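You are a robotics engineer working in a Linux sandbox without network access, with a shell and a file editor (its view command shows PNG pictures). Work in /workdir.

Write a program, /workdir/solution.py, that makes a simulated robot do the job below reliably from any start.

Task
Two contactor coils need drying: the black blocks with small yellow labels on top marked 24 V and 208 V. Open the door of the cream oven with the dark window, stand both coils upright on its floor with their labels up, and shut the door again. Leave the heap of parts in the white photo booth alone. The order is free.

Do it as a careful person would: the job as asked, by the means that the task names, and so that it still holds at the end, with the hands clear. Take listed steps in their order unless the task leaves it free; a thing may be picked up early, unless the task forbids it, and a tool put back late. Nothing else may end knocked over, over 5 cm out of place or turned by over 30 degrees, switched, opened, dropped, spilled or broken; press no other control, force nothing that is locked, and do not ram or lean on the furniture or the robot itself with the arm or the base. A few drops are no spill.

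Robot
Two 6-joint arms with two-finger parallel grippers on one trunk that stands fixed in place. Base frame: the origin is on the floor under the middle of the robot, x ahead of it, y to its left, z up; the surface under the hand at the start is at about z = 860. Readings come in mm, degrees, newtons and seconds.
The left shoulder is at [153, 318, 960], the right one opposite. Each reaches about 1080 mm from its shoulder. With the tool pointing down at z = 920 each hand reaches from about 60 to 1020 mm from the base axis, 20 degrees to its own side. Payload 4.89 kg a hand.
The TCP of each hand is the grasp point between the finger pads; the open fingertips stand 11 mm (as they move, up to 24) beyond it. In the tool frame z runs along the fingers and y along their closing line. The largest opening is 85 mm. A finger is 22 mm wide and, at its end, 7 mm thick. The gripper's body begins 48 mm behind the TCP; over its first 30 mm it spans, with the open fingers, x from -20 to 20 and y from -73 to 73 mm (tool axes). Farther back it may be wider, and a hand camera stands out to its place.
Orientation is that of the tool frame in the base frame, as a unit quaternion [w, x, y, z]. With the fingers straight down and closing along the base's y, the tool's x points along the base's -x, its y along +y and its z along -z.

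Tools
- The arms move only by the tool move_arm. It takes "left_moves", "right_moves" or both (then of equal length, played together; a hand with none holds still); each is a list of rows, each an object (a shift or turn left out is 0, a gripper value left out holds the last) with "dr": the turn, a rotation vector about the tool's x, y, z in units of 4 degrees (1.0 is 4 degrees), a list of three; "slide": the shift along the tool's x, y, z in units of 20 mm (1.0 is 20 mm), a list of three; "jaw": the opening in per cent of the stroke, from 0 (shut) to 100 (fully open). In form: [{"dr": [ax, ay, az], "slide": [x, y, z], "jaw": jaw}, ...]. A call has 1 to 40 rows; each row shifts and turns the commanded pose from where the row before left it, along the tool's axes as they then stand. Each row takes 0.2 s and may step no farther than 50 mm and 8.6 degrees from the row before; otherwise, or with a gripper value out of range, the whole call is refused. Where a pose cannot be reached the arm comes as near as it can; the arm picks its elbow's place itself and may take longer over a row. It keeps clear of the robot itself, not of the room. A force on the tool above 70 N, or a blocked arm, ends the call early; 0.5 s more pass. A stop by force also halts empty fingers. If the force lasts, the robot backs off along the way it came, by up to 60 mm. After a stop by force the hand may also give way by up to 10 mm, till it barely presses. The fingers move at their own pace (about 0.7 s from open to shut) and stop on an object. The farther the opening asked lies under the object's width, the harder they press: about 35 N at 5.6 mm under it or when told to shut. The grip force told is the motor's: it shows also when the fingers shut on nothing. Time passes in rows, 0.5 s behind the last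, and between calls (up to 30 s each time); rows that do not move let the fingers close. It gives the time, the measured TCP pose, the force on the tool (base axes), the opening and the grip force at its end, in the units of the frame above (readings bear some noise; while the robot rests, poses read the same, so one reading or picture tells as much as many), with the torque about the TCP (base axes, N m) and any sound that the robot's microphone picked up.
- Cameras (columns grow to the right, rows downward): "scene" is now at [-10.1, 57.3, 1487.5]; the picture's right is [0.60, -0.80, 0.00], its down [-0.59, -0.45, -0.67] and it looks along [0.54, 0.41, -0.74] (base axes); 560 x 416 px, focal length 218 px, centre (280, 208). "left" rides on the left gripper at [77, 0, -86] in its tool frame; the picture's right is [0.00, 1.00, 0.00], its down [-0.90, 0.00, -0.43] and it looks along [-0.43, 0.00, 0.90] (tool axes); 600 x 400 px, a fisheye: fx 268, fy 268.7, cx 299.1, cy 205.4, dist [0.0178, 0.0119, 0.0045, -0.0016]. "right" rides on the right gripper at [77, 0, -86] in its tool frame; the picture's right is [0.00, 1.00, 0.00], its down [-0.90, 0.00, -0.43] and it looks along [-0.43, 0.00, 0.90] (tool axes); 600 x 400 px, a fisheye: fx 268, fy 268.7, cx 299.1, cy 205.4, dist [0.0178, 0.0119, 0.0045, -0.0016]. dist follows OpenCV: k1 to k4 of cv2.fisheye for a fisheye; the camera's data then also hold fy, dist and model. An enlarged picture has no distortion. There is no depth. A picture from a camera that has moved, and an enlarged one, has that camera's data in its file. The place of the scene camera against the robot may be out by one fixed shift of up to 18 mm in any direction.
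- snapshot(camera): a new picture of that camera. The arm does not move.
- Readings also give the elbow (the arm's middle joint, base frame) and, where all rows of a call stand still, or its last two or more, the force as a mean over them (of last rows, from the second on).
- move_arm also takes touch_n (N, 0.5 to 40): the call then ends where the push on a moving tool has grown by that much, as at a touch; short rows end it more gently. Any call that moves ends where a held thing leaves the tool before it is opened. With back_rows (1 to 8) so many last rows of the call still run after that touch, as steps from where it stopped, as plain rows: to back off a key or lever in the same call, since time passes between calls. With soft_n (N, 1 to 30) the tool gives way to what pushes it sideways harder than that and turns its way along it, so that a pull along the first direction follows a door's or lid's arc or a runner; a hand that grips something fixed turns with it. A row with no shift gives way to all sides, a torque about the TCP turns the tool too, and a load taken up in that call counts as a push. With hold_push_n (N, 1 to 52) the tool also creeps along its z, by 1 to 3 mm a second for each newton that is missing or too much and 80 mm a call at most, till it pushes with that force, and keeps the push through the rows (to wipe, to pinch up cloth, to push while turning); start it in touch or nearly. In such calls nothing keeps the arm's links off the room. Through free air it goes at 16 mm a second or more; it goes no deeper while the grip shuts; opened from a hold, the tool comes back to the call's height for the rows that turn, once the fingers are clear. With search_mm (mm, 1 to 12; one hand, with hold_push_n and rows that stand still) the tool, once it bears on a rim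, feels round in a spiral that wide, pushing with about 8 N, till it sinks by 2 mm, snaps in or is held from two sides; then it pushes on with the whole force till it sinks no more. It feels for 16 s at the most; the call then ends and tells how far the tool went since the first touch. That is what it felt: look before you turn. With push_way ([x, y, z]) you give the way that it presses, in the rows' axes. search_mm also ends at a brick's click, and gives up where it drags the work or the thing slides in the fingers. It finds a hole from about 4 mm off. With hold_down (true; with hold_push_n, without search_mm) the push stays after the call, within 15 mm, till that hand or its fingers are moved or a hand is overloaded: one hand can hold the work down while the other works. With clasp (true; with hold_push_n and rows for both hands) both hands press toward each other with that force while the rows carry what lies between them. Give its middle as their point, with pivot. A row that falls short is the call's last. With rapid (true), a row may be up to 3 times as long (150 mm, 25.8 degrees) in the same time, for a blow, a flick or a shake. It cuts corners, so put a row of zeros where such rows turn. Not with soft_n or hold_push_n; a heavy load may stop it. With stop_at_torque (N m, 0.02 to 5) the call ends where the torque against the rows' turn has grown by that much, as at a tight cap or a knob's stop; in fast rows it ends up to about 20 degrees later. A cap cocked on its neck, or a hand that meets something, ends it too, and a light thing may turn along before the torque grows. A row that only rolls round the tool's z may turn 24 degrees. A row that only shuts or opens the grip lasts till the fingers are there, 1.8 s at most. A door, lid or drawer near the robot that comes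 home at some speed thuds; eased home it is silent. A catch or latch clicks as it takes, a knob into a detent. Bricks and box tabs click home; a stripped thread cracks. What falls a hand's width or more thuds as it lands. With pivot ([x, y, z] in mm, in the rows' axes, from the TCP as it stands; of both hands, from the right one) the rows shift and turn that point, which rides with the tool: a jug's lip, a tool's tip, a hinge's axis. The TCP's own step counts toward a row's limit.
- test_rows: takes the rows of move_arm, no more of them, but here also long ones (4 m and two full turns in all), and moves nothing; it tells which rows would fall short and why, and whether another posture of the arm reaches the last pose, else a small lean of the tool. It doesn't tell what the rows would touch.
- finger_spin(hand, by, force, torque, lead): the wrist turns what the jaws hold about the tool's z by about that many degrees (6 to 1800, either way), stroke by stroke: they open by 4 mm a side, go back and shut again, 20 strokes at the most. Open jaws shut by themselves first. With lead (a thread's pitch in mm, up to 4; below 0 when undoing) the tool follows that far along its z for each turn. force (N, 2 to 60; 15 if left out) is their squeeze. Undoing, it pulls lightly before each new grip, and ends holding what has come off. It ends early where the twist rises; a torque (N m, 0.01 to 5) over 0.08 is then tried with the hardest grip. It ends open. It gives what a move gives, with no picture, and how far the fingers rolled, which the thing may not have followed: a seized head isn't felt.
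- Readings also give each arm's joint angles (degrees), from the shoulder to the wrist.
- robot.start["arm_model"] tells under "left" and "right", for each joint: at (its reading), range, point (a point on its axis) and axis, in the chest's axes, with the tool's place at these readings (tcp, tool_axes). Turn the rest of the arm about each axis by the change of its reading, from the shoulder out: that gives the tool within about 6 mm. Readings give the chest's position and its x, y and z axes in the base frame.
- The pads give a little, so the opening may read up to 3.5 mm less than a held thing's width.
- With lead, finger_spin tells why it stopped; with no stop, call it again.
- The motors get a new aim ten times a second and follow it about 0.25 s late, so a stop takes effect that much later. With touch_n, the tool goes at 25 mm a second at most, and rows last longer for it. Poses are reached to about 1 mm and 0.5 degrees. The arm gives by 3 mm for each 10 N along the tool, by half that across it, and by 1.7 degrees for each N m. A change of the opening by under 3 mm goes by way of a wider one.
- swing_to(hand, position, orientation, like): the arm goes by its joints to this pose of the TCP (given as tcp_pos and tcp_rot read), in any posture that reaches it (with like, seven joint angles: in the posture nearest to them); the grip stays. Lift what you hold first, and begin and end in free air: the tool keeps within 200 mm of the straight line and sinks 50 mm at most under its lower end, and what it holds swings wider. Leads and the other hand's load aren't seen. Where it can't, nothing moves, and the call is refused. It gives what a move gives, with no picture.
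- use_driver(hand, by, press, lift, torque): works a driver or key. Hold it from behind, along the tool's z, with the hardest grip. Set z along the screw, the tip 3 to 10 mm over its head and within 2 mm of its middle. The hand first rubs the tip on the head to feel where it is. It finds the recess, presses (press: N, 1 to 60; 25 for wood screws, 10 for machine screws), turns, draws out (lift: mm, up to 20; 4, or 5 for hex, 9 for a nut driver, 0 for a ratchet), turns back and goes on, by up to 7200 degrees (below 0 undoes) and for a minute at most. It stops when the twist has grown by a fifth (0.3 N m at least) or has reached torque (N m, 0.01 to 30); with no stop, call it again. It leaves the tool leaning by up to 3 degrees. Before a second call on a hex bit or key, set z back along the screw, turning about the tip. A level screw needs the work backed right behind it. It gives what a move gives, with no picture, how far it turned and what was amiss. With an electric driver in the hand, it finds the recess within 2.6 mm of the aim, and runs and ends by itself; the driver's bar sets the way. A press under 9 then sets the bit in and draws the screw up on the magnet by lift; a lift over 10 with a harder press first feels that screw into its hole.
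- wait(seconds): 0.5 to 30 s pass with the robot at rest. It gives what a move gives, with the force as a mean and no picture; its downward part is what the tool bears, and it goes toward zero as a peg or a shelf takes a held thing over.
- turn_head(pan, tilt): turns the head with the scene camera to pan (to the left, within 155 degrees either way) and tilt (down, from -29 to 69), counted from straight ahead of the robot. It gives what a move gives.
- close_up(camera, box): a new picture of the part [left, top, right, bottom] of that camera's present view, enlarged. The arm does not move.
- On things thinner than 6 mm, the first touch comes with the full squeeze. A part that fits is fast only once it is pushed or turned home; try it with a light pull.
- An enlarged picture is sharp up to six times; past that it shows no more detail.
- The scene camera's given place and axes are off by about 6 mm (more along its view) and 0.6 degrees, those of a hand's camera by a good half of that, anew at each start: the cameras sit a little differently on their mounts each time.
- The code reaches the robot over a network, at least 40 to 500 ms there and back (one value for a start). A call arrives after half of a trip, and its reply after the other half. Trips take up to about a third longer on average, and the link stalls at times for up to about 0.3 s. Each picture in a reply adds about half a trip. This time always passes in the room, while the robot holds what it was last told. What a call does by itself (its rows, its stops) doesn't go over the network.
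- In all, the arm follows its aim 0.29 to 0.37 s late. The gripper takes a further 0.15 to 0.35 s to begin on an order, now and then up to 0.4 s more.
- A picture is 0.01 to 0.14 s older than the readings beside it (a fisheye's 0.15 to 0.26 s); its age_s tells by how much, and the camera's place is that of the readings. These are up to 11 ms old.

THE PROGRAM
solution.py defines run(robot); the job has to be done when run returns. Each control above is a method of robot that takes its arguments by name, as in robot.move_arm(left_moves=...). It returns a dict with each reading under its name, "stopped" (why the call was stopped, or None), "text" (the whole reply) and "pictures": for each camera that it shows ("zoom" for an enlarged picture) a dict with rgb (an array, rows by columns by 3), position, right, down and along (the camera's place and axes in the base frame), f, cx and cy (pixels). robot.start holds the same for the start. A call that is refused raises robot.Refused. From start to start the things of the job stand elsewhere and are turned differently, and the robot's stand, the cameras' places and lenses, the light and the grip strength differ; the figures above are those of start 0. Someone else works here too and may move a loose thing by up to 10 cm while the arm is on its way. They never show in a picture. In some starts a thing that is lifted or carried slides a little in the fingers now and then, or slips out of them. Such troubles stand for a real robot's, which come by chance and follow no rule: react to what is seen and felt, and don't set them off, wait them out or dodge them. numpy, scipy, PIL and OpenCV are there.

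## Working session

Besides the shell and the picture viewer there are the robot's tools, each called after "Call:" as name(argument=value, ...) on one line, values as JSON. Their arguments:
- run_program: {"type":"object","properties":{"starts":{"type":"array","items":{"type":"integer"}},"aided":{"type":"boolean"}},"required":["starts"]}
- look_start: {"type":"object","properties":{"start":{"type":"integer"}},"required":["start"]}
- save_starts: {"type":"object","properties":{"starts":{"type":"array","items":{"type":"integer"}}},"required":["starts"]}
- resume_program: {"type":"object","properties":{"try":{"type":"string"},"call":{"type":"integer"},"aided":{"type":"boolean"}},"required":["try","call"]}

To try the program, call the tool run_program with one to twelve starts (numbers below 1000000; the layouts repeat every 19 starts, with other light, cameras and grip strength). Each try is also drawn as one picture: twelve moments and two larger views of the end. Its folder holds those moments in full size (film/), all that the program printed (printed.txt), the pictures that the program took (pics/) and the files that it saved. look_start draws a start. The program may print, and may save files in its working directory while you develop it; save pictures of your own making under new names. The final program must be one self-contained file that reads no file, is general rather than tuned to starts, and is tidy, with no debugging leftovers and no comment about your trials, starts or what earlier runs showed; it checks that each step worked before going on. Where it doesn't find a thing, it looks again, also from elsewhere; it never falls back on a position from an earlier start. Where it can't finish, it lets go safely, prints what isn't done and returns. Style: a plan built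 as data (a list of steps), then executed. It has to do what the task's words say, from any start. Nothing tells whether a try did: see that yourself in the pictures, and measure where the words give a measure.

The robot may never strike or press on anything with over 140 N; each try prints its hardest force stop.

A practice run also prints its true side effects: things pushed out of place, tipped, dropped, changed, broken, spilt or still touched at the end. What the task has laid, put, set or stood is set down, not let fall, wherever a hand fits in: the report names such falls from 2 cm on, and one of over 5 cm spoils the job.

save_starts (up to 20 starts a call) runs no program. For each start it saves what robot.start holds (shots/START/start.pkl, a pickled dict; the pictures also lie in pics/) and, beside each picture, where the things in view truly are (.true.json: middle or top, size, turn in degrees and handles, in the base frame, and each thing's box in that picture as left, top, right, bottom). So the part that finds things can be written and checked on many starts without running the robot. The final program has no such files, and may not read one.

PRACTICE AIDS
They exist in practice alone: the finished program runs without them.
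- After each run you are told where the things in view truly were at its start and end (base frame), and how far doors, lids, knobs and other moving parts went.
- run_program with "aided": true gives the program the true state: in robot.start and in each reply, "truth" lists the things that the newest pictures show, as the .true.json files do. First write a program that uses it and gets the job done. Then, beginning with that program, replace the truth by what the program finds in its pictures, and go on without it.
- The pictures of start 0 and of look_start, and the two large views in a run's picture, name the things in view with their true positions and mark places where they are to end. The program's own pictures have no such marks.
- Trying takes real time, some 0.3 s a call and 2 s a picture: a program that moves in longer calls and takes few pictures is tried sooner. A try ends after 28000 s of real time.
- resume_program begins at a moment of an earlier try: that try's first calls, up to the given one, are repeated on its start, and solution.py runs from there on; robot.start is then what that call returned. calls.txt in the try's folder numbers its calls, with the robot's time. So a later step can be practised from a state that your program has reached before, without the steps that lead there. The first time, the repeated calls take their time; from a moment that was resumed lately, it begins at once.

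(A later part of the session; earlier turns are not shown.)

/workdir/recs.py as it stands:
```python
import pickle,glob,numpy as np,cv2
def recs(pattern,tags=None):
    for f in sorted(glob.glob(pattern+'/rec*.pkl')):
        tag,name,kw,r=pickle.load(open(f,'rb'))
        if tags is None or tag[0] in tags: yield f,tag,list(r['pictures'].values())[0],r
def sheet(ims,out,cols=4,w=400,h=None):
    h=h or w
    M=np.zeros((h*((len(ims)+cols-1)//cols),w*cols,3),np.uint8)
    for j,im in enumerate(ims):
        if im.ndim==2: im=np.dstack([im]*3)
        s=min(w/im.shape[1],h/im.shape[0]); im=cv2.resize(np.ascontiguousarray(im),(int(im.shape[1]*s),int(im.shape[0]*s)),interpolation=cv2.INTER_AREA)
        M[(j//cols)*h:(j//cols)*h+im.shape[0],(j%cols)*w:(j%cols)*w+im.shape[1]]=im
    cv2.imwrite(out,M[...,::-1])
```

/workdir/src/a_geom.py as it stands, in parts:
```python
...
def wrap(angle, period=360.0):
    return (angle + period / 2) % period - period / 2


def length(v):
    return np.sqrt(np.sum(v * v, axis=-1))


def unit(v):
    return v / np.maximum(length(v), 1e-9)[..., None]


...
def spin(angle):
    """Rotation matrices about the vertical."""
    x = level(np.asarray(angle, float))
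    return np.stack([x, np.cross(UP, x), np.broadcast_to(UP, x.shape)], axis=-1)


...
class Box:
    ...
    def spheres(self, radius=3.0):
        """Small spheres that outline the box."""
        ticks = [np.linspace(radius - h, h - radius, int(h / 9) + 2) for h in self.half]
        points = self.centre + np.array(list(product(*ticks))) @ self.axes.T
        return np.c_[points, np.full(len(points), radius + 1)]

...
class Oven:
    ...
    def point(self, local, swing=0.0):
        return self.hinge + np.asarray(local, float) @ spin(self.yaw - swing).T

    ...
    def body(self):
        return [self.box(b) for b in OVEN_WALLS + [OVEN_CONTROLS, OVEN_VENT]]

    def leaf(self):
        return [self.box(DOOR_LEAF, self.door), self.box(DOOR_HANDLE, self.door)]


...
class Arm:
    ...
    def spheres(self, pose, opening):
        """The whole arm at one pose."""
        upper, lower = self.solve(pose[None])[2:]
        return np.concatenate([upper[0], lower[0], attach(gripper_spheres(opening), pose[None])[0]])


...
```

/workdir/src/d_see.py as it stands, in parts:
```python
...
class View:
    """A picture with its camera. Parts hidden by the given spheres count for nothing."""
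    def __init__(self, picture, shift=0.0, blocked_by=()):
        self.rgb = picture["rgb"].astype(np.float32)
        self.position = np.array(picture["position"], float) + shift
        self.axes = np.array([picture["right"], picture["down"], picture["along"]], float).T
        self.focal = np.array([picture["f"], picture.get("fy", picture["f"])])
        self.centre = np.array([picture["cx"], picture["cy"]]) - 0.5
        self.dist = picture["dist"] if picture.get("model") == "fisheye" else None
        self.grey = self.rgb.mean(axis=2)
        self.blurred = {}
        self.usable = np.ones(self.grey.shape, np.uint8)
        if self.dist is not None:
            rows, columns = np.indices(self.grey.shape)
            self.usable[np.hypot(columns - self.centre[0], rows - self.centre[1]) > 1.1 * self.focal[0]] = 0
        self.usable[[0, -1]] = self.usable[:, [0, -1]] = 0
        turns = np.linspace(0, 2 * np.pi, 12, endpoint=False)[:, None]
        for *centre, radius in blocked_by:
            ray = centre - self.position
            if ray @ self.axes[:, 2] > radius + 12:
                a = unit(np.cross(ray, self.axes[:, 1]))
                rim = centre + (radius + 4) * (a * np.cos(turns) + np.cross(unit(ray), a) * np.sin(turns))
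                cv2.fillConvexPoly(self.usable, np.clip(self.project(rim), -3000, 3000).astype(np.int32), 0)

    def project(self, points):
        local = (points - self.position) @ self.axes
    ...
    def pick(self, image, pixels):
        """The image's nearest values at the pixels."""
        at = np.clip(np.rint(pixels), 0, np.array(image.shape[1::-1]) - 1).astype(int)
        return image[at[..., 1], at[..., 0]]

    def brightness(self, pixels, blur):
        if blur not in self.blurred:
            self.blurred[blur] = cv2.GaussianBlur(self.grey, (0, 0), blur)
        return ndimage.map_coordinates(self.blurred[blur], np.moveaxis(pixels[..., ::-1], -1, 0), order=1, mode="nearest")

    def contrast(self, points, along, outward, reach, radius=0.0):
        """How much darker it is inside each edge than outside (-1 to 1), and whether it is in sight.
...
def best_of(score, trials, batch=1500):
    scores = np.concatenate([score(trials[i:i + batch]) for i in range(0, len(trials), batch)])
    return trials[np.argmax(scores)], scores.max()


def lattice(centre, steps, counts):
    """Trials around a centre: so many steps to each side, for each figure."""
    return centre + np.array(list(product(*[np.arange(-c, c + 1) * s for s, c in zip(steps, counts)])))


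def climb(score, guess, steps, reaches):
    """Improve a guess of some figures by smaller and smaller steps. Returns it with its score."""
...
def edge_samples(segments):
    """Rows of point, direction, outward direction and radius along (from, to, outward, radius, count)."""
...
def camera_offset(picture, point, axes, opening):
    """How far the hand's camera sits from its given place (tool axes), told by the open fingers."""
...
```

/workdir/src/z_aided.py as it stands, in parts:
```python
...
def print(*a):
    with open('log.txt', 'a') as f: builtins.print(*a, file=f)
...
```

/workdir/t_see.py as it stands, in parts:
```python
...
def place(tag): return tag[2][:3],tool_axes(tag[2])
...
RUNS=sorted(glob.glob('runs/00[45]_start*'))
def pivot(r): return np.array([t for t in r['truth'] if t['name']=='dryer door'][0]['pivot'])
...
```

View /workdir/pics/a.png

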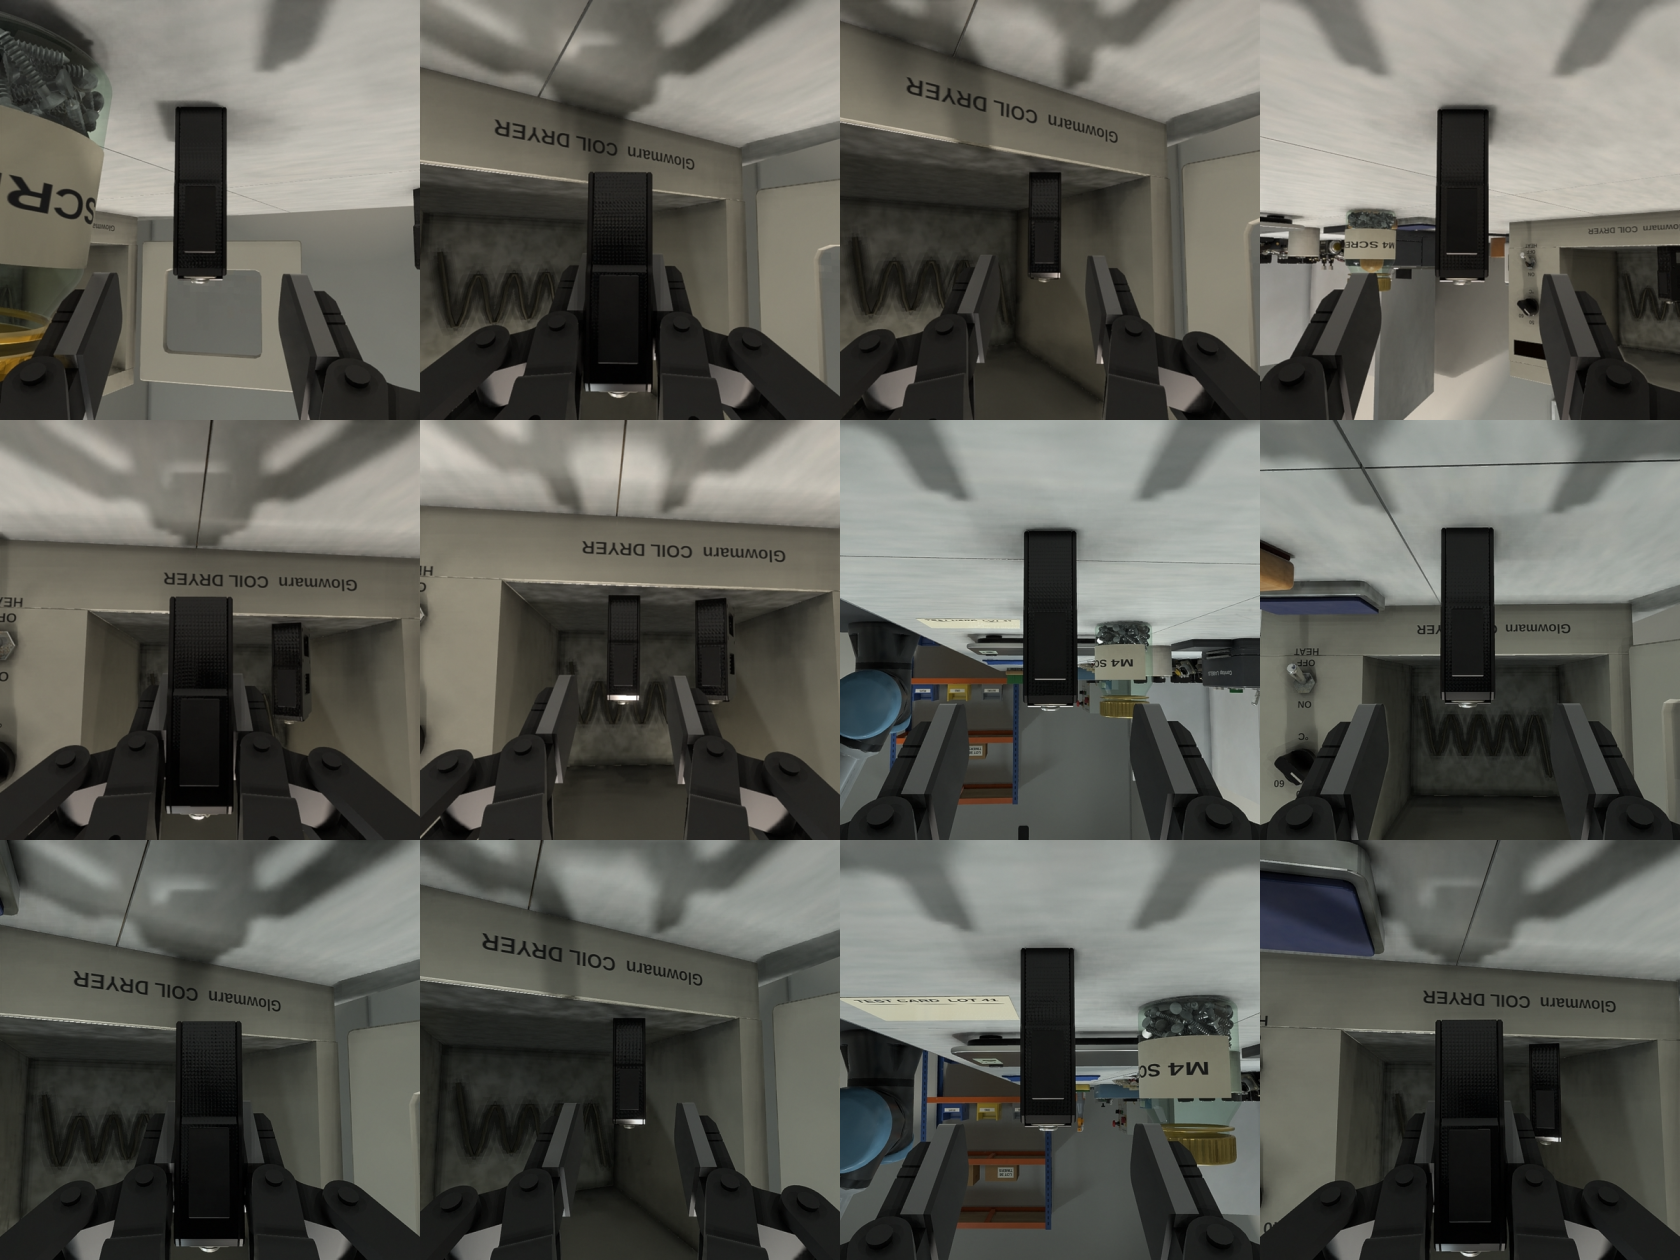

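```bash
cd /workdir && cat > t_crop.py <<'E'
exec(open('t_see.py').read().split("if __name__")[0])
ims=[]
for d in RUNS:
    for f,tag,p,r in recs(d,('coil','held')):
        if tag[2][4]>45: ims.append(p['rgb']); print(d,tag[0],tag[2])
ims=[np.clip(255*(im/255.)**0.7,0,255).astype(np.uint8) for im in ims]
sheet(ims[:8],'pics/a.png',4,420)
E
python t_crop.py; ls runs/002_start0 runs/002_start0/pics runs/003_start0/pics runs/007_start9
```

```text
runs/005_start1 coil [ 541.    78.7  989.9 -136.9   90. ]
runs/005_start1 held [ 617.2  228.6  935.3 -135.1   90.2]
runs/005_start10 coil [ 423.9 -424.3  977.   -28.2   55.1]
runs/005_start10 held [ 713.9 -273.9  937.3   19.8   55.1]
runs/005_start10 coil [ 418.6 -277.4  977.    29.    55. ]
runs/005_start10 held [ 712.6 -274.   936.5   20.1   55.2]
runs/005_start3 coil [608.1 -91.3 984.3  98.2  69.7]
runs/005_start3 held [666.4 276.2 935.6  20.1  70.2]
runs/005_start4 coil [289.3 172.9 985.2 -19.2  70. ]
runs/005_start4 held [616.1 227.7 936.4  20.   70.1]
runs/002_start0:
calls.txt
film
film.png
pics
printed.txt
solution.py

runs/002_start0/pics:
000_left.json
000_left.png
000_right.json
000_right.png
000_scene.json
000_scene.png
001_zoom.json
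001_zoom.png
005_zoom.json
005_zoom.png
007_scene.json
007_scene.png
008_zoom.json
008_zoom.png
010_zoom.json
010_zoom.png
013_zoom.json
013_zoom.png
015_zoom.json
015_zoom.png

runs/003_start0/pics:
000_left.json
000_left.png
000_right.json
000_right.png
000_scene.json
000_scene.png
022_zoom.json
022_zoom.png
030_zoom.json
030_zoom.png
032_zoom.json
032_zoom.png
034_zoom.json
034_zoom.png
039_zoom.json
039_zoom.png
041_zoom.json
041_zoom.png
042_zoom.json
042_zoom.png

runs/007_start9:
calls.txt
film
film.png
printed.txt
solution.py
```

View /workdir/pics/a.png

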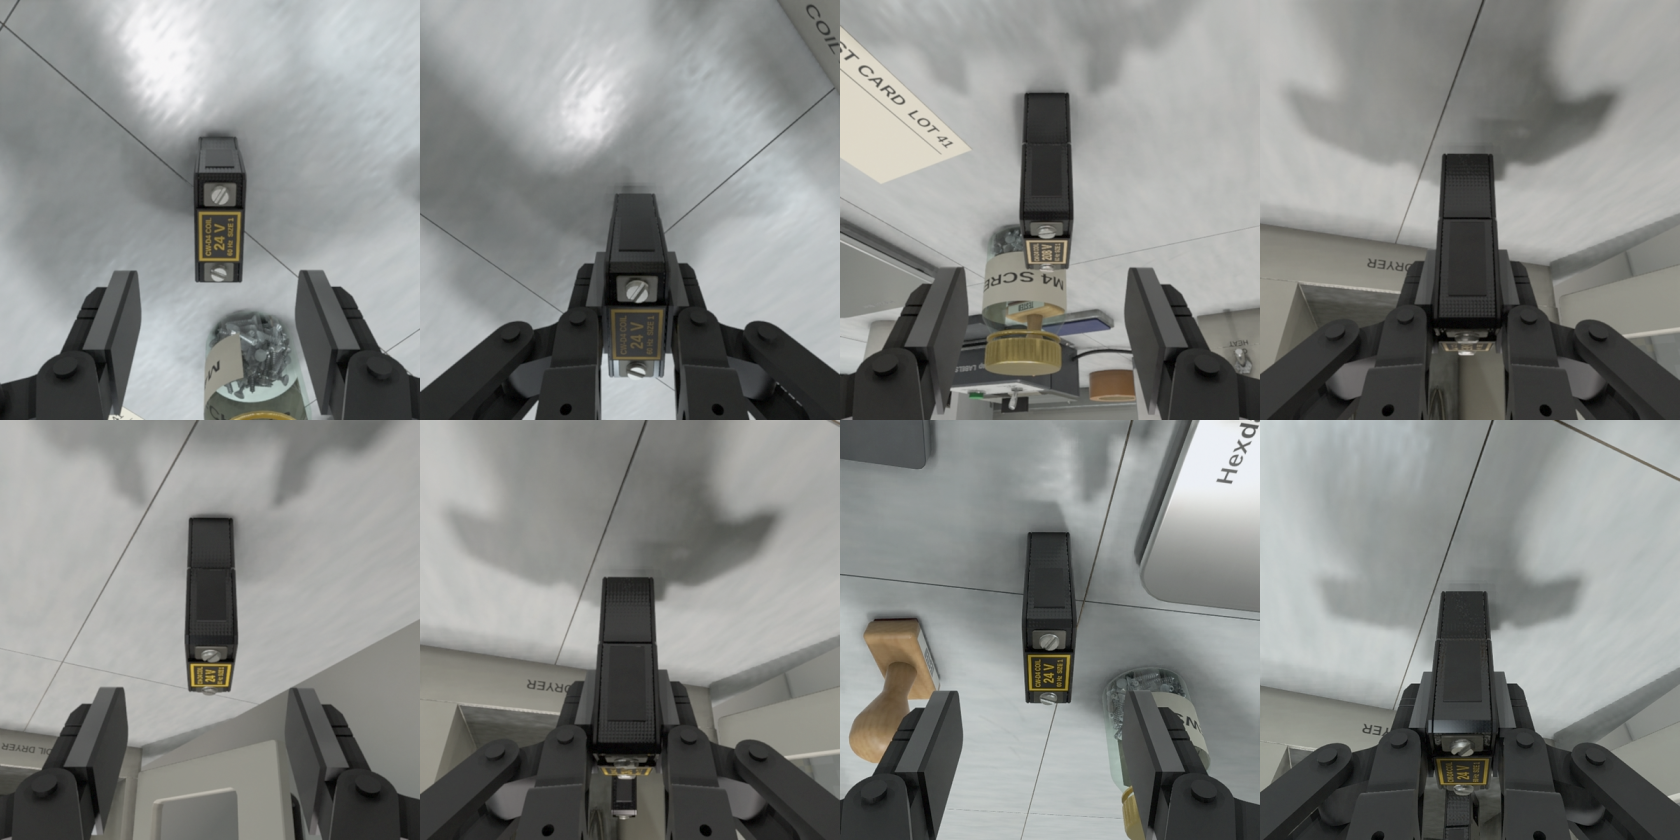

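```bash
cd /workdir && cat > src/d2_see.py <<'E'


def coil_edges(low, high):
    segments = []
    for axis, sides in product(range(3), product((-1, 1), repeat=2)):
        outward = np.insert(sides, axis, 0)
        ends = [np.where(np.insert(sides, axis, end) > 0, high, low) for end in (-1, 1)]
        segments.append((*ends, outward, 0, round(COIL[axis] / 8)))
    return edge_samples(segments)


COIL_EDGES = coil_edges((-26, -10.5, -35.5), (26, 10.5, 30))
LABEL = lattice(np.array([0, 0, 35.5]), (1.2, 1.2, 0), (10, 8, 0))
UPRIGHT, FLAT, ON_EDGE = np.eye(3), np.array([[1.0, 0, 0], [0, 0, -1], [0, 1, 0]]), np.array([[0.0, 0, 1], [0, 1, 0], [-1, 0, 0]])


def outline_score(views, centres, axes, reach):
    """How well a dark coil's outline fits the views, for each of several places and turns."""
    offsets, along, outward = [COIL_EDGES[:, i:i + 3] @ axes.transpose(0, 2, 1) for i in (0, 3, 6)]
    points = centres[:, None] + offsets
    total = in_sight = whole = 0.0
    for view in views:
        ray = unit(points - view.position)
        facing = (ray @ axes) * COIL_EDGES[:, 6:9]
        weight = (facing.min(axis=-1) < 0) * (facing.max(axis=-1) > 0) * length(np.cross(along, ray))
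        value, seen = view.contrast(points, along, outward, reach * view.focal[0] / length(centres[0] - view.position))
        total, in_sight = total + (value * weight * seen).sum(axis=1), in_sight + (weight * seen).sum(axis=1)
        whole = whole + weight.sum(axis=1)
    return total / np.maximum(in_sight, 0.5 * whole)


def fit_coil(views, coil, doubt, turn, reaches):
    """A coil that rests as the given one does, within so many mm and degrees of it. Returns it with its score."""
    def score(trials, reach):
        centres = coil.centre + np.c_[trials[:, :2], np.zeros(len(trials))]
        return outline_score(views, centres, spin(trials[:, 2]) @ coil.axes, reach)

    stride = reaches[0]
    counts = (round(doubt / stride), round(doubt / stride), round(turn / stride / 3))
    guess, _ = best_of(lambda t: score(t, stride), lattice(np.zeros(3), (stride, stride, 3 * stride), counts))
    (x, y, yaw), value = climb(score, guess, (stride / 2, stride / 2, 1.5 * stride), reaches)
    return Box(coil.centre + [x, y, 0], spin(yaw) @ coil.axes, COIL / 2), value


def fit_any_coil(views, point, doubt, reaches):
    """The standing or lying coil that fits best near a point of its floor, with its score."""
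    guesses = [Box(point + np.abs(axes[2]) @ COIL / 2 * UP, axes, COIL / 2) for axes in (UPRIGHT, FLAT, ON_EDGE)]
    return max((fit_coil(views, guess, doubt, 90, reaches) for guess in guesses), key=lambda fit: fit[1])


def label_strength(views, coil):
    """How yellow the coil's top is, in the view that shows it best."""
    points, best = coil.centre + LABEL @ coil.axes.T, 0.0
    for view in views:
        if unit(view.position - points[0]) @ coil.axes[:, 2] > 0.2:
            pixels = view.project(points)
            red, green, blue = view.pick(view.tint, pixels).T
            yellow = (np.minimum(red, 1.3 * green) - blue) / (red + 0.15) * view.pick(view.usable, pixels)
            best = max(best, np.percentile(yellow, 85))
    return best


def dark_spots(views, points, count):
    """The places in a level grid of points that look most like a small dark thing from everywhere."""
    dark = seen = 0.0
    for view in views:
        pixels = view.project(points)
        usable = view.pick(view.usable, pixels)
        dark, seen = dark + np.clip((0.65 - view.pick(view.tint, pixels).max(axis=-1)) / 0.3, 0, 1) * usable, seen + usable
    dark = dark / np.maximum(seen, min(2, len(views)))
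    blob = ndimage.gaussian_filter(dark, 8 / CELL) - ndimage.gaussian_filter(dark, 30 / CELL)
    peaks = (blob == ndimage.maximum_filter(blob, int(36 / CELL))) & (blob > 0.15)
    return points[peaks][np.argsort(-blob[peaks])[:count]]


def bare_table(view):
    """The pixels that show a plain grey surface, shaded or not."""
    grey = cv2.medianBlur(view.tint.mean(axis=2), 5)
    colour = cv2.GaussianBlur(view.tint, (0, 0), 1.0)
    slope = np.hypot(*np.gradient(np.log(cv2.GaussianBlur(grey, (0, 0), 0.8) + 0.05)))
    things = (grey < 0.33) | (np.ptp(colour, axis=2) > 0.16 * grey + 0.03) | (slope > 0.06)
    gaps, _ = ndimage.label(ndimage.binary_opening(~things, np.ones((5, 5))))
    return (np.bincount(gaps.ravel()) > 1500)[gaps] & (gaps > 0)


CELL = 5.0


class Clutter:
    """The room that other things take up on the table: whatever no view sees past."""

    def __init__(self, views, oven, low, high, coils):
        self.oven, self.low = oven, np.array([*low, CELL])
        ticks = [np.arange(a, b, CELL) for a, b in zip(self.low, (*high, 150))]
        local = np.stack(np.meshgrid(*ticks, indexing="ij"), axis=-1)
        points = oven.point(local).astype(np.float32)
        free, votes = np.zeros(local.shape[:3], bool), np.zeros(local.shape[:3], int)
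        for view in views:
            known, fixed = view.cover(coils, 4), view.cover(oven.body() + oven.leaf(), 4)
            bare = bare_table(view) & ~fixed & ~known
            pixels = view.project(points)
            free |= view.pick(bare & (view.usable > 0), pixels)
            votes += view.pick((1 - 2 * known - (fixed & ~known)) * view.usable, pixels)
        taken = ~free & (votes >= 0)
        for box in oven.body() + oven.leaf() + [oven.box(((-10, -300, 0), (242, 0, 40)))]:
            taken[Box(np.append(box.centre[:2], TABLE), box.axes, box.half).distance(points[:, :, 0]) < 14] = False
        taken[:, :, 0] = ndimage.binary_opening(taken[:, :, 0], np.ones((3, 3)))
        for layer in range(1, taken.shape[2]):
            taken[:, :, layer] &= ndimage.binary_dilation(taken[:, :, layer - 1]) if layer % 4 == 0 else taken[:, :, layer - 1] | (layer < 0)
        self.heights = taken.sum(axis=2) * CELL
        self.field = ndimage.distance_transform_edt(~taken, sampling=CELL) - CELL / 2

    def distance(self, points):
        cells = (self.oven.local(points) - self.low) / CELL
        inside = np.clip(cells, 0, np.array(self.field.shape) - 1)
        near = ndimage.map_coordinates(self.field, np.moveaxis(inside, -1, 0), order=1)
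        return np.hypot(near + CELL / 2, CELL * length(cells - inside)) - CELL / 2
E
python - <<'E'
s=open('/workdir/src/d_see.py').read()
s=s.replace('''                cv2.fillConvexPoly(self.usable, np.clip(self.project(rim), -3000, 3000).astype(np.int32), 0)
''','''                cv2.fillConvexPoly(self.usable, np.clip(self.project(rim), -3000, 3000).astype(np.int32), 0)
        self.tint = self.rgb / (np.median(self.rgb[self.usable > 0], axis=0) + 1)
''')
s=s.replace('''    def brightness(self''','''    def cover(self, boxes, margin):
        """The pixels on which the boxes appear."""
        mask = np.zeros_like(self.usable)
        for box in boxes:
            outline = self.project(Box(box.centre, box.axes, box.half + margin).spheres(0)[:, :3])
            cv2.fillConvexPoly(mask, cv2.convexHull(np.rint(outline).astype(np.int32)), 1)
        return mask > 0

    def brightness(self''')
s=s.replace('''        if blur not in self.blurred:''','''        blur = max(round(blur * 2) / 2, 0.5)
        if blur not in self.blurred:''')
open('/workdir/src/d_see.py','w').write(s)
E
cat > t_coil.py <<'E'
exec(open('t_see.py').read().split("if __name__")[0]); exec(open('src/d2_see.py').read())
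import sys
st=pickle.load(open('shots/0/start.pkl','rb')); ARMS={n:Arm(n,st) for n in ('left','right')}
def load(d):
    f,tag,p,r=next(recs(d,('scene',))); P=pivot(r); P[2]=860
    f,tag,p,r=next(recs(d,('fingers',))); pt,ax=place(tag); off,_=camera_offset(p,pt,ax,85.)
    R=list(recs(d,('survey',)))[:4]
    V=[View(p,place(tag)[1]@off,ARMS[tag[1]].spheres(tag[2],85)) for f,tag,p,r in R]
    coils={tuple(t['centre']):t for f,tag,p,r in R for t in r['truth'] if t['name']=='contactor coil'}
    return Oven(P,0.),V,list(coils.values()),off
def heading_of(d): return np.degrees(np.arctan2(d[1],d[0]))
if __name__=='__main__':
  ims=[]
  for d in RUNS:
    if 'start6' in d: continue
    ov,V,T,off=load(d); t=time.time()
    g=np.stack(np.meshgrid(np.arange(-500,100,CELL),np.arange(-700,30,CELL),[12.],indexing='ij'),-1)[:,:,0]
    spots=dark_spots(V,ov.point(g),8); print(d[5:]); found=[]
    for s in spots:
        c,val=fit_any_coil(V,np.append(s[:2],TABLE),10,(5,3,2)); tr=min(T,key=lambda t:length(t['centre']-c.centre)); e=c.centre-tr['centre']
        if length(e)<30: found.append(c)
        print('   ',ov.local(c.centre),f'{val:.2f} lab {label_strength(V,c):.2f}', f'ERR {e} {wrap(heading_of(c.axes[:,0])-tr["yaw"],180):.1f}' if length(e)<30 else '')
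    t1=time.time(); cl=Clutter(V,ov,(-490,-700),(100,25),found); print(f'    {t1-t:.1f}s {time.time()-t1:.1f}s')
    ims.append(cv2.applyColorMap(np.clip(cl.heights[::-1,::-1]*1.7,0,255).astype(np.uint8),cv2.COLORMAP_TURBO)[...,::-1])
  sheet([cv2.resize(i,None,fx=3,fy=3,interpolation=0) for i in ims],'pics/a.png',4,440,360)
E
python t_coil.py
```

```text
004_start0
    [-444.4  -85.6   35.5] 0.78 lab 0.48 ERR [ 1.6 -1.6 -0.5] 0.4
    [-328.1 -175.6   35.5] 0.86 lab 0.26 ERR [ 1.9 -1.6 -0.5] 0.0
    [ -45.  -519.4   26. ] 0.31 lab 0.00 
    [ 15.  -35.6  26. ] 0.25 lab 0.00 
    [ 14.4 -41.2  26. ] 0.25 lab 0.04 
    [ -48.1 -613.8   26. ] 0.38 lab 0.00 
    [  41.9 -505.    26. ] 0.30 lab 0.00 
    [  15.6 -190.6   35.5] 0.19 lab 0.09 
    3.2s 0.9s
005_start1
    [-184.4 -278.8   35.5] 0.74 lab 0.39 ERR [ 1.6  1.2 -0.5] -1.8
    [ -44.4 -513.1   26. ] 0.30 lab 0.00 
    [-404.4 -148.8   35.5] 0.74 lab 0.22 ERR [-0.4  1.2 -0.5] 2.5
    [ -46.9 -601.9   26. ] 0.35 lab 0.00 
    [ 12.5 -31.2  26. ] 0.22 lab 0.00 
    [ 108.8 -534.4   26. ] 0.26 lab 0.00 
    [  92.5 -509.4   35.5] 0.41 lab 0.03 
    [  15.  -179.4   26. ] 0.19 lab 0.08 
    2.9s 0.7s
005_start10
    [-364.4 -110.6   35.5] 0.75 lab 0.42 ERR [ 2.6 -0.6 -0.5] 1.0
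    [-361.9 -304.4   35.5] 0.80 lab 0.20 ERR [ 1.1 -0.4 -0.5] -0.1
    [ 15.6 -41.9  26. ] 0.26 lab 0.03 
    [ -21.9 -516.2   26. ] 0.42 lab 0.00 
    [ 110.6 -581.9   26. ] 0.14 lab 0.00 
    [  17.5 -186.2   26. ] 0.21 lab 0.09 
    [ -50.  -611.9   26. ] 0.37 lab 0.00 
    [  17.5 -501.9   35.5] 0.34 lab 0.00 
    3.0s 0.8s
005_start12
    [-354.4 -133.8   35.5] 0.82 lab 0.25 ERR [-0.4  0.2 -0.5] -0.2
    [ 11.9 -38.8  26. ] 0.31 lab 0.05 
    [ -32.5 -512.5   35.5] 0.33 lab 0.03 
    [-344.4 -298.8   35.5] 0.84 lab 0.42 ERR [ 0.6  0.2 -0.5] 1.0
    [  12.5 -110.    26. ] 0.23 lab 0.07 
    [  15.6 -181.9   26. ] 0.22 lab 0.10 
    [ -44.4 -597.5   26. ] 0.40 lab 0.00 
    [  83.8 -161.2   26. ] 0.20 lab 0.00 
    3.0s 0.8s
005_start2
    [-364.4  -60.6   35.5] 0.83 lab 0.44 ERR [ 3.6  1.4 -0.5] -1.2
    [-263.1 -295.6   35.5] 0.68 lab 0.21 ERR [ 1.9  0.4 -0.5] -1.0
    [ 15.  -31.9  26. ] 0.26 lab 0.00 
    [ -21.9 -511.2   26. ] 0.43 lab 0.00 
    [ 13.8 -91.2  26. ] 0.21 lab 0.00 
    [ -45.  -618.1   26. ] 0.36 lab 0.00 
    [  16.9 -184.4   26. ] 0.20 lab 0.08 
    [-508.8 -406.9   26. ] 0.26 lab 0.00 
    3.0s 0.8s
005_start3
    [-172.5 -471.9   35.5] 0.83 lab 0.42 ERR [ 3.5 -0.9 -0.5] 1.4
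    [-307.5  -92.5   35.5] 0.79 lab 0.24 ERR [ 2.5 -0.5 -0.5] -1.0
    [ 14.4 -38.8  26. ] 0.23 lab 0.03 
    [ -20.6 -509.4   26. ] 0.38 lab 0.00 
    [ 13.8 -73.1  26. ] 0.18 lab 0.00 
    [ 13.8 -95.   26. ] 0.18 lab 0.00 
    [  17.5 -183.8   26. ] 0.22 lab 0.08 
    [ -48.8 -605.6   35.5] 0.36 lab 0.00 
    3.3s 0.6s
005_start4
    [-411.9 -196.9   35.5] 0.84 lab 0.42 ERR [ 0.1 -1.9 -0.5] 0.2
    [ -46.9 -534.4   26. ] 0.35 lab 0.00 
    [ 11.2 -39.4  26. ] 0.28 lab 0.05 
    [-475.  -134.4   35.5] 0.68 lab 0.23 ERR [ 0.  -2.4 -0.5] 1.0
    [ 11.9 -86.2  26. ] 0.23 lab 0.00 
    [  15.6 -184.4   26. ] 0.21 lab 0.09 
    [ -44.4 -592.5   26. ] 0.35 lab 0.00 
    [  83.8 -163.1   26. ] 0.19 lab 0.00 
    3.9s 0.6s
005_start5
    [-288.8  -64.4   35.5] 0.88 lab 0.45 ERR [ 1.2 -0.4 -0.5] 1.0
    [-399.4  -78.8   35.5] 0.82 lab 0.26 ERR [ 1.6 -0.8 -0.5] 3.1
    [ 13.8 -38.8  26. ] 0.29 lab 0.04 
    [ -30.  -515.    35.5] 0.36 lab 0.02 
    [ 13.1 -93.8  26. ] 0.27 lab 0.00 
    [  16.2 -184.4   26. ] 0.24 lab 0.09 
    [ -50.  -601.2   35.5] 0.36 lab 0.00 
    [ 108.8 -138.1   35.5] 0.23 lab 0.09 
    2.5s 0.8s
005_start7
    [-275.6  -43.1   35.5] 0.81 lab 0.26 ERR [ 0.4 -2.1 -0.5] 0.8
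    [-106.2 -297.5   35.5] 0.76 lab 0.46 ERR [ 1.8 -1.5 -0.5] -0.4
    [ 13.8 -41.2  26. ] 0.26 lab 0.05 
    [ -43.1 -519.4   26. ] 0.27 lab 0.00 
    [  13.8 -111.9   26. ] 0.21 lab 0.09 
    [ -51.2 -603.8   35.5] 0.35 lab 0.01 
    [  15.6 -185.    26. ] 0.22 lab 0.00 
    [  26.2 -503.8   26. ] 0.33 lab 0.00 
    3.2s 0.7s
005_start9
    [-470.   -95.6   35.5] 0.72 lab 0.42 ERR [ 2.  -1.6 -0.5] -1.1
    [ 13.8 -35.   26. ] 0.24 lab 0.00 
    [ -31.9 -516.2   35.5] 0.33 lab 0.02 
    [ 13.8 -85.6  26. ] 0.22 lab 0.00 
    [-268.1 -158.8   35.5] 0.83 lab 0.24 ERR [ 0.9 -1.8 -0.5] -0.8
    [ 108.8 -571.2   26. ] 0.14 lab 0.00 
    [  15.  -190.6   35.5] 0.23 lab 0.07 
    [ -47.5 -613.8   35.5] 0.38 lab 0.00 
    2.7s 0.7s
```

View /workdir/pics/a.png

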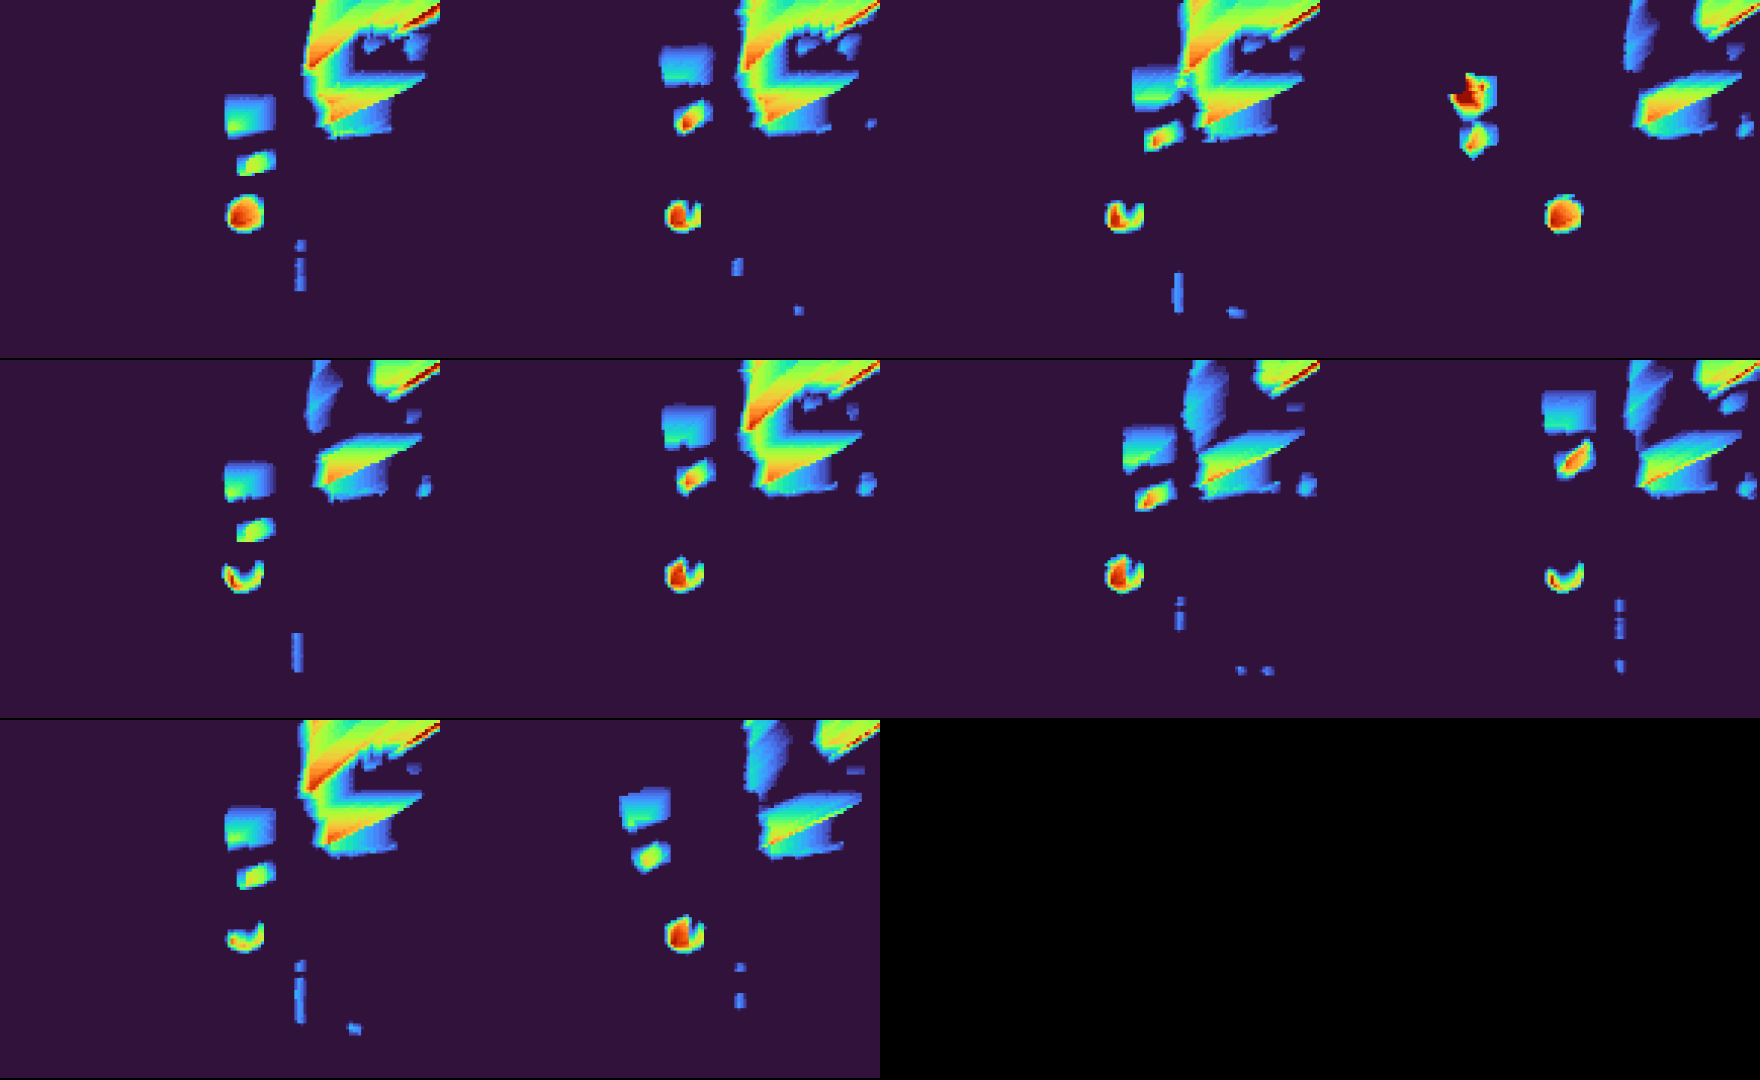

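```bash
cd /workdir && cat > t_mask.py <<'E'
exec(open('t_coil.py').read().split("if __name__=='__main__':\n  ims=[]\n  for d in RUNS:\n    if")[0])
ims=[]
for d in sys.argv[1:]:
    ov,V,T,off=load(d)
    for v in V:
        im=v.rgb.copy(); b=bare_table(v); im[~b]=im[~b]*.6+(100,0,0); im[v.usable==0]*=(.3,.3,1); ims.append(im.astype(np.uint8))
sheet(ims,'pics/a.png',2,750,500)
E
python t_mask.py runs/005_start2
```

```text
(no output)
```

View /workdir/pics/a.png

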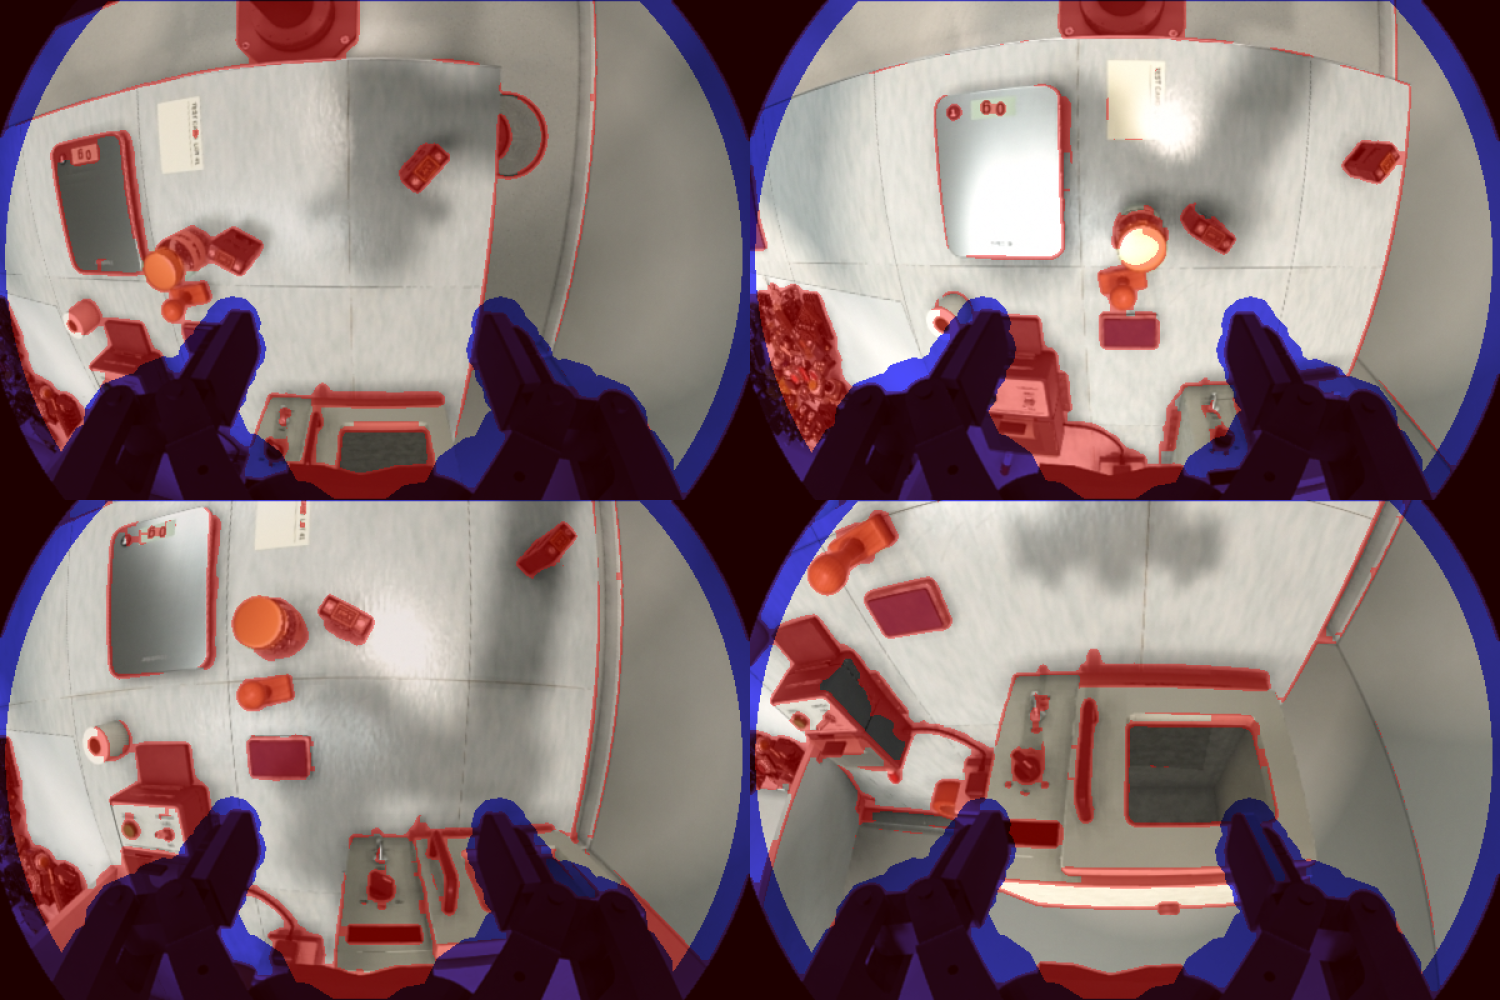

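```bash
cd /workdir && python - <<'E'
s=open('/workdir/src/d_see.py').read()
s=s.replace('''            ray = centre - self.position
            if ray @ self.axes[:, 2] > radius + 12:
                a = unit(np.cross(ray, self.axes[:, 1]))
                rim = centre + (radius + 4) * (a * np.cos(turns) + np.cross(unit(ray), a) * np.sin(turns))
                cv2.fillConvexPoly(self.usable, np.clip(self.project(rim), -3000, 3000).astype(np.int32), 0)
''','''            ray = centre - self.position
            if unit(ray) @ self.axes[:, 2] > 0.3 and length(ray) > radius + 15:
                a = unit(np.cross(ray, self.axes[:, 1]))
                rim = centre + (radius + 4) * (a * np.cos(turns) + np.cross(unit(ray), a) * np.sin(turns))
                cv2.fillConvexPoly(self.usable, cv2.convexHull(self.project(rim).clip(-3e4, 3e4).astype(np.int32)), 0)
''')
open('/workdir/src/d_see.py','w').write(s)
s=open('/workdir/src/d2_see.py').read()
s=s.replace('''    things = (grey < 0.33) | (np.ptp(colour, axis=2) > 0.16 * grey + 0.03) | (slope > 0.06)
    gaps, _ = ndimage.label(ndimage.binary_opening(~things, np.ones((5, 5))))
''','''    glare = cv2.medianBlur(view.rgb.max(axis=2), 5) > 245
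    things = (grey < 0.42) | (np.ptp(colour, axis=2) > 0.16 * grey + 0.03) | (slope > 0.06) | glare
    gaps, _ = ndimage.label(ndimage.binary_opening(~things, np.ones((7, 7))))
''')
open('/workdir/src/d2_see.py','w').write(s)
E
python t_coil.py | grep -E "start|ERR" | cut -c1-80 | tail -8; cp pics/a.png pics/b.png; python t_mask.py runs/005_start9
```

```text
    [-288.8  -64.4   35.5] 0.88 lab 0.45 ERR [ 1.2 -0.4 -0.5] 1.0
    [-399.4  -78.8   35.5] 0.82 lab 0.26 ERR [ 1.6 -0.8 -0.5] 3.1
005_start7
    [-275.6  -43.1   35.5] 0.81 lab 0.26 ERR [ 0.4 -2.1 -0.5] 0.8
    [-106.2 -297.5   35.5] 0.76 lab 0.46 ERR [ 1.8 -1.5 -0.5] -0.4
005_start9
    [-470.   -95.6   35.5] 0.72 lab 0.42 ERR [ 2.  -1.6 -0.5] -1.1
    [-268.1 -158.8   35.5] 0.83 lab 0.24 ERR [ 0.9 -1.8 -0.5] -0.8
```

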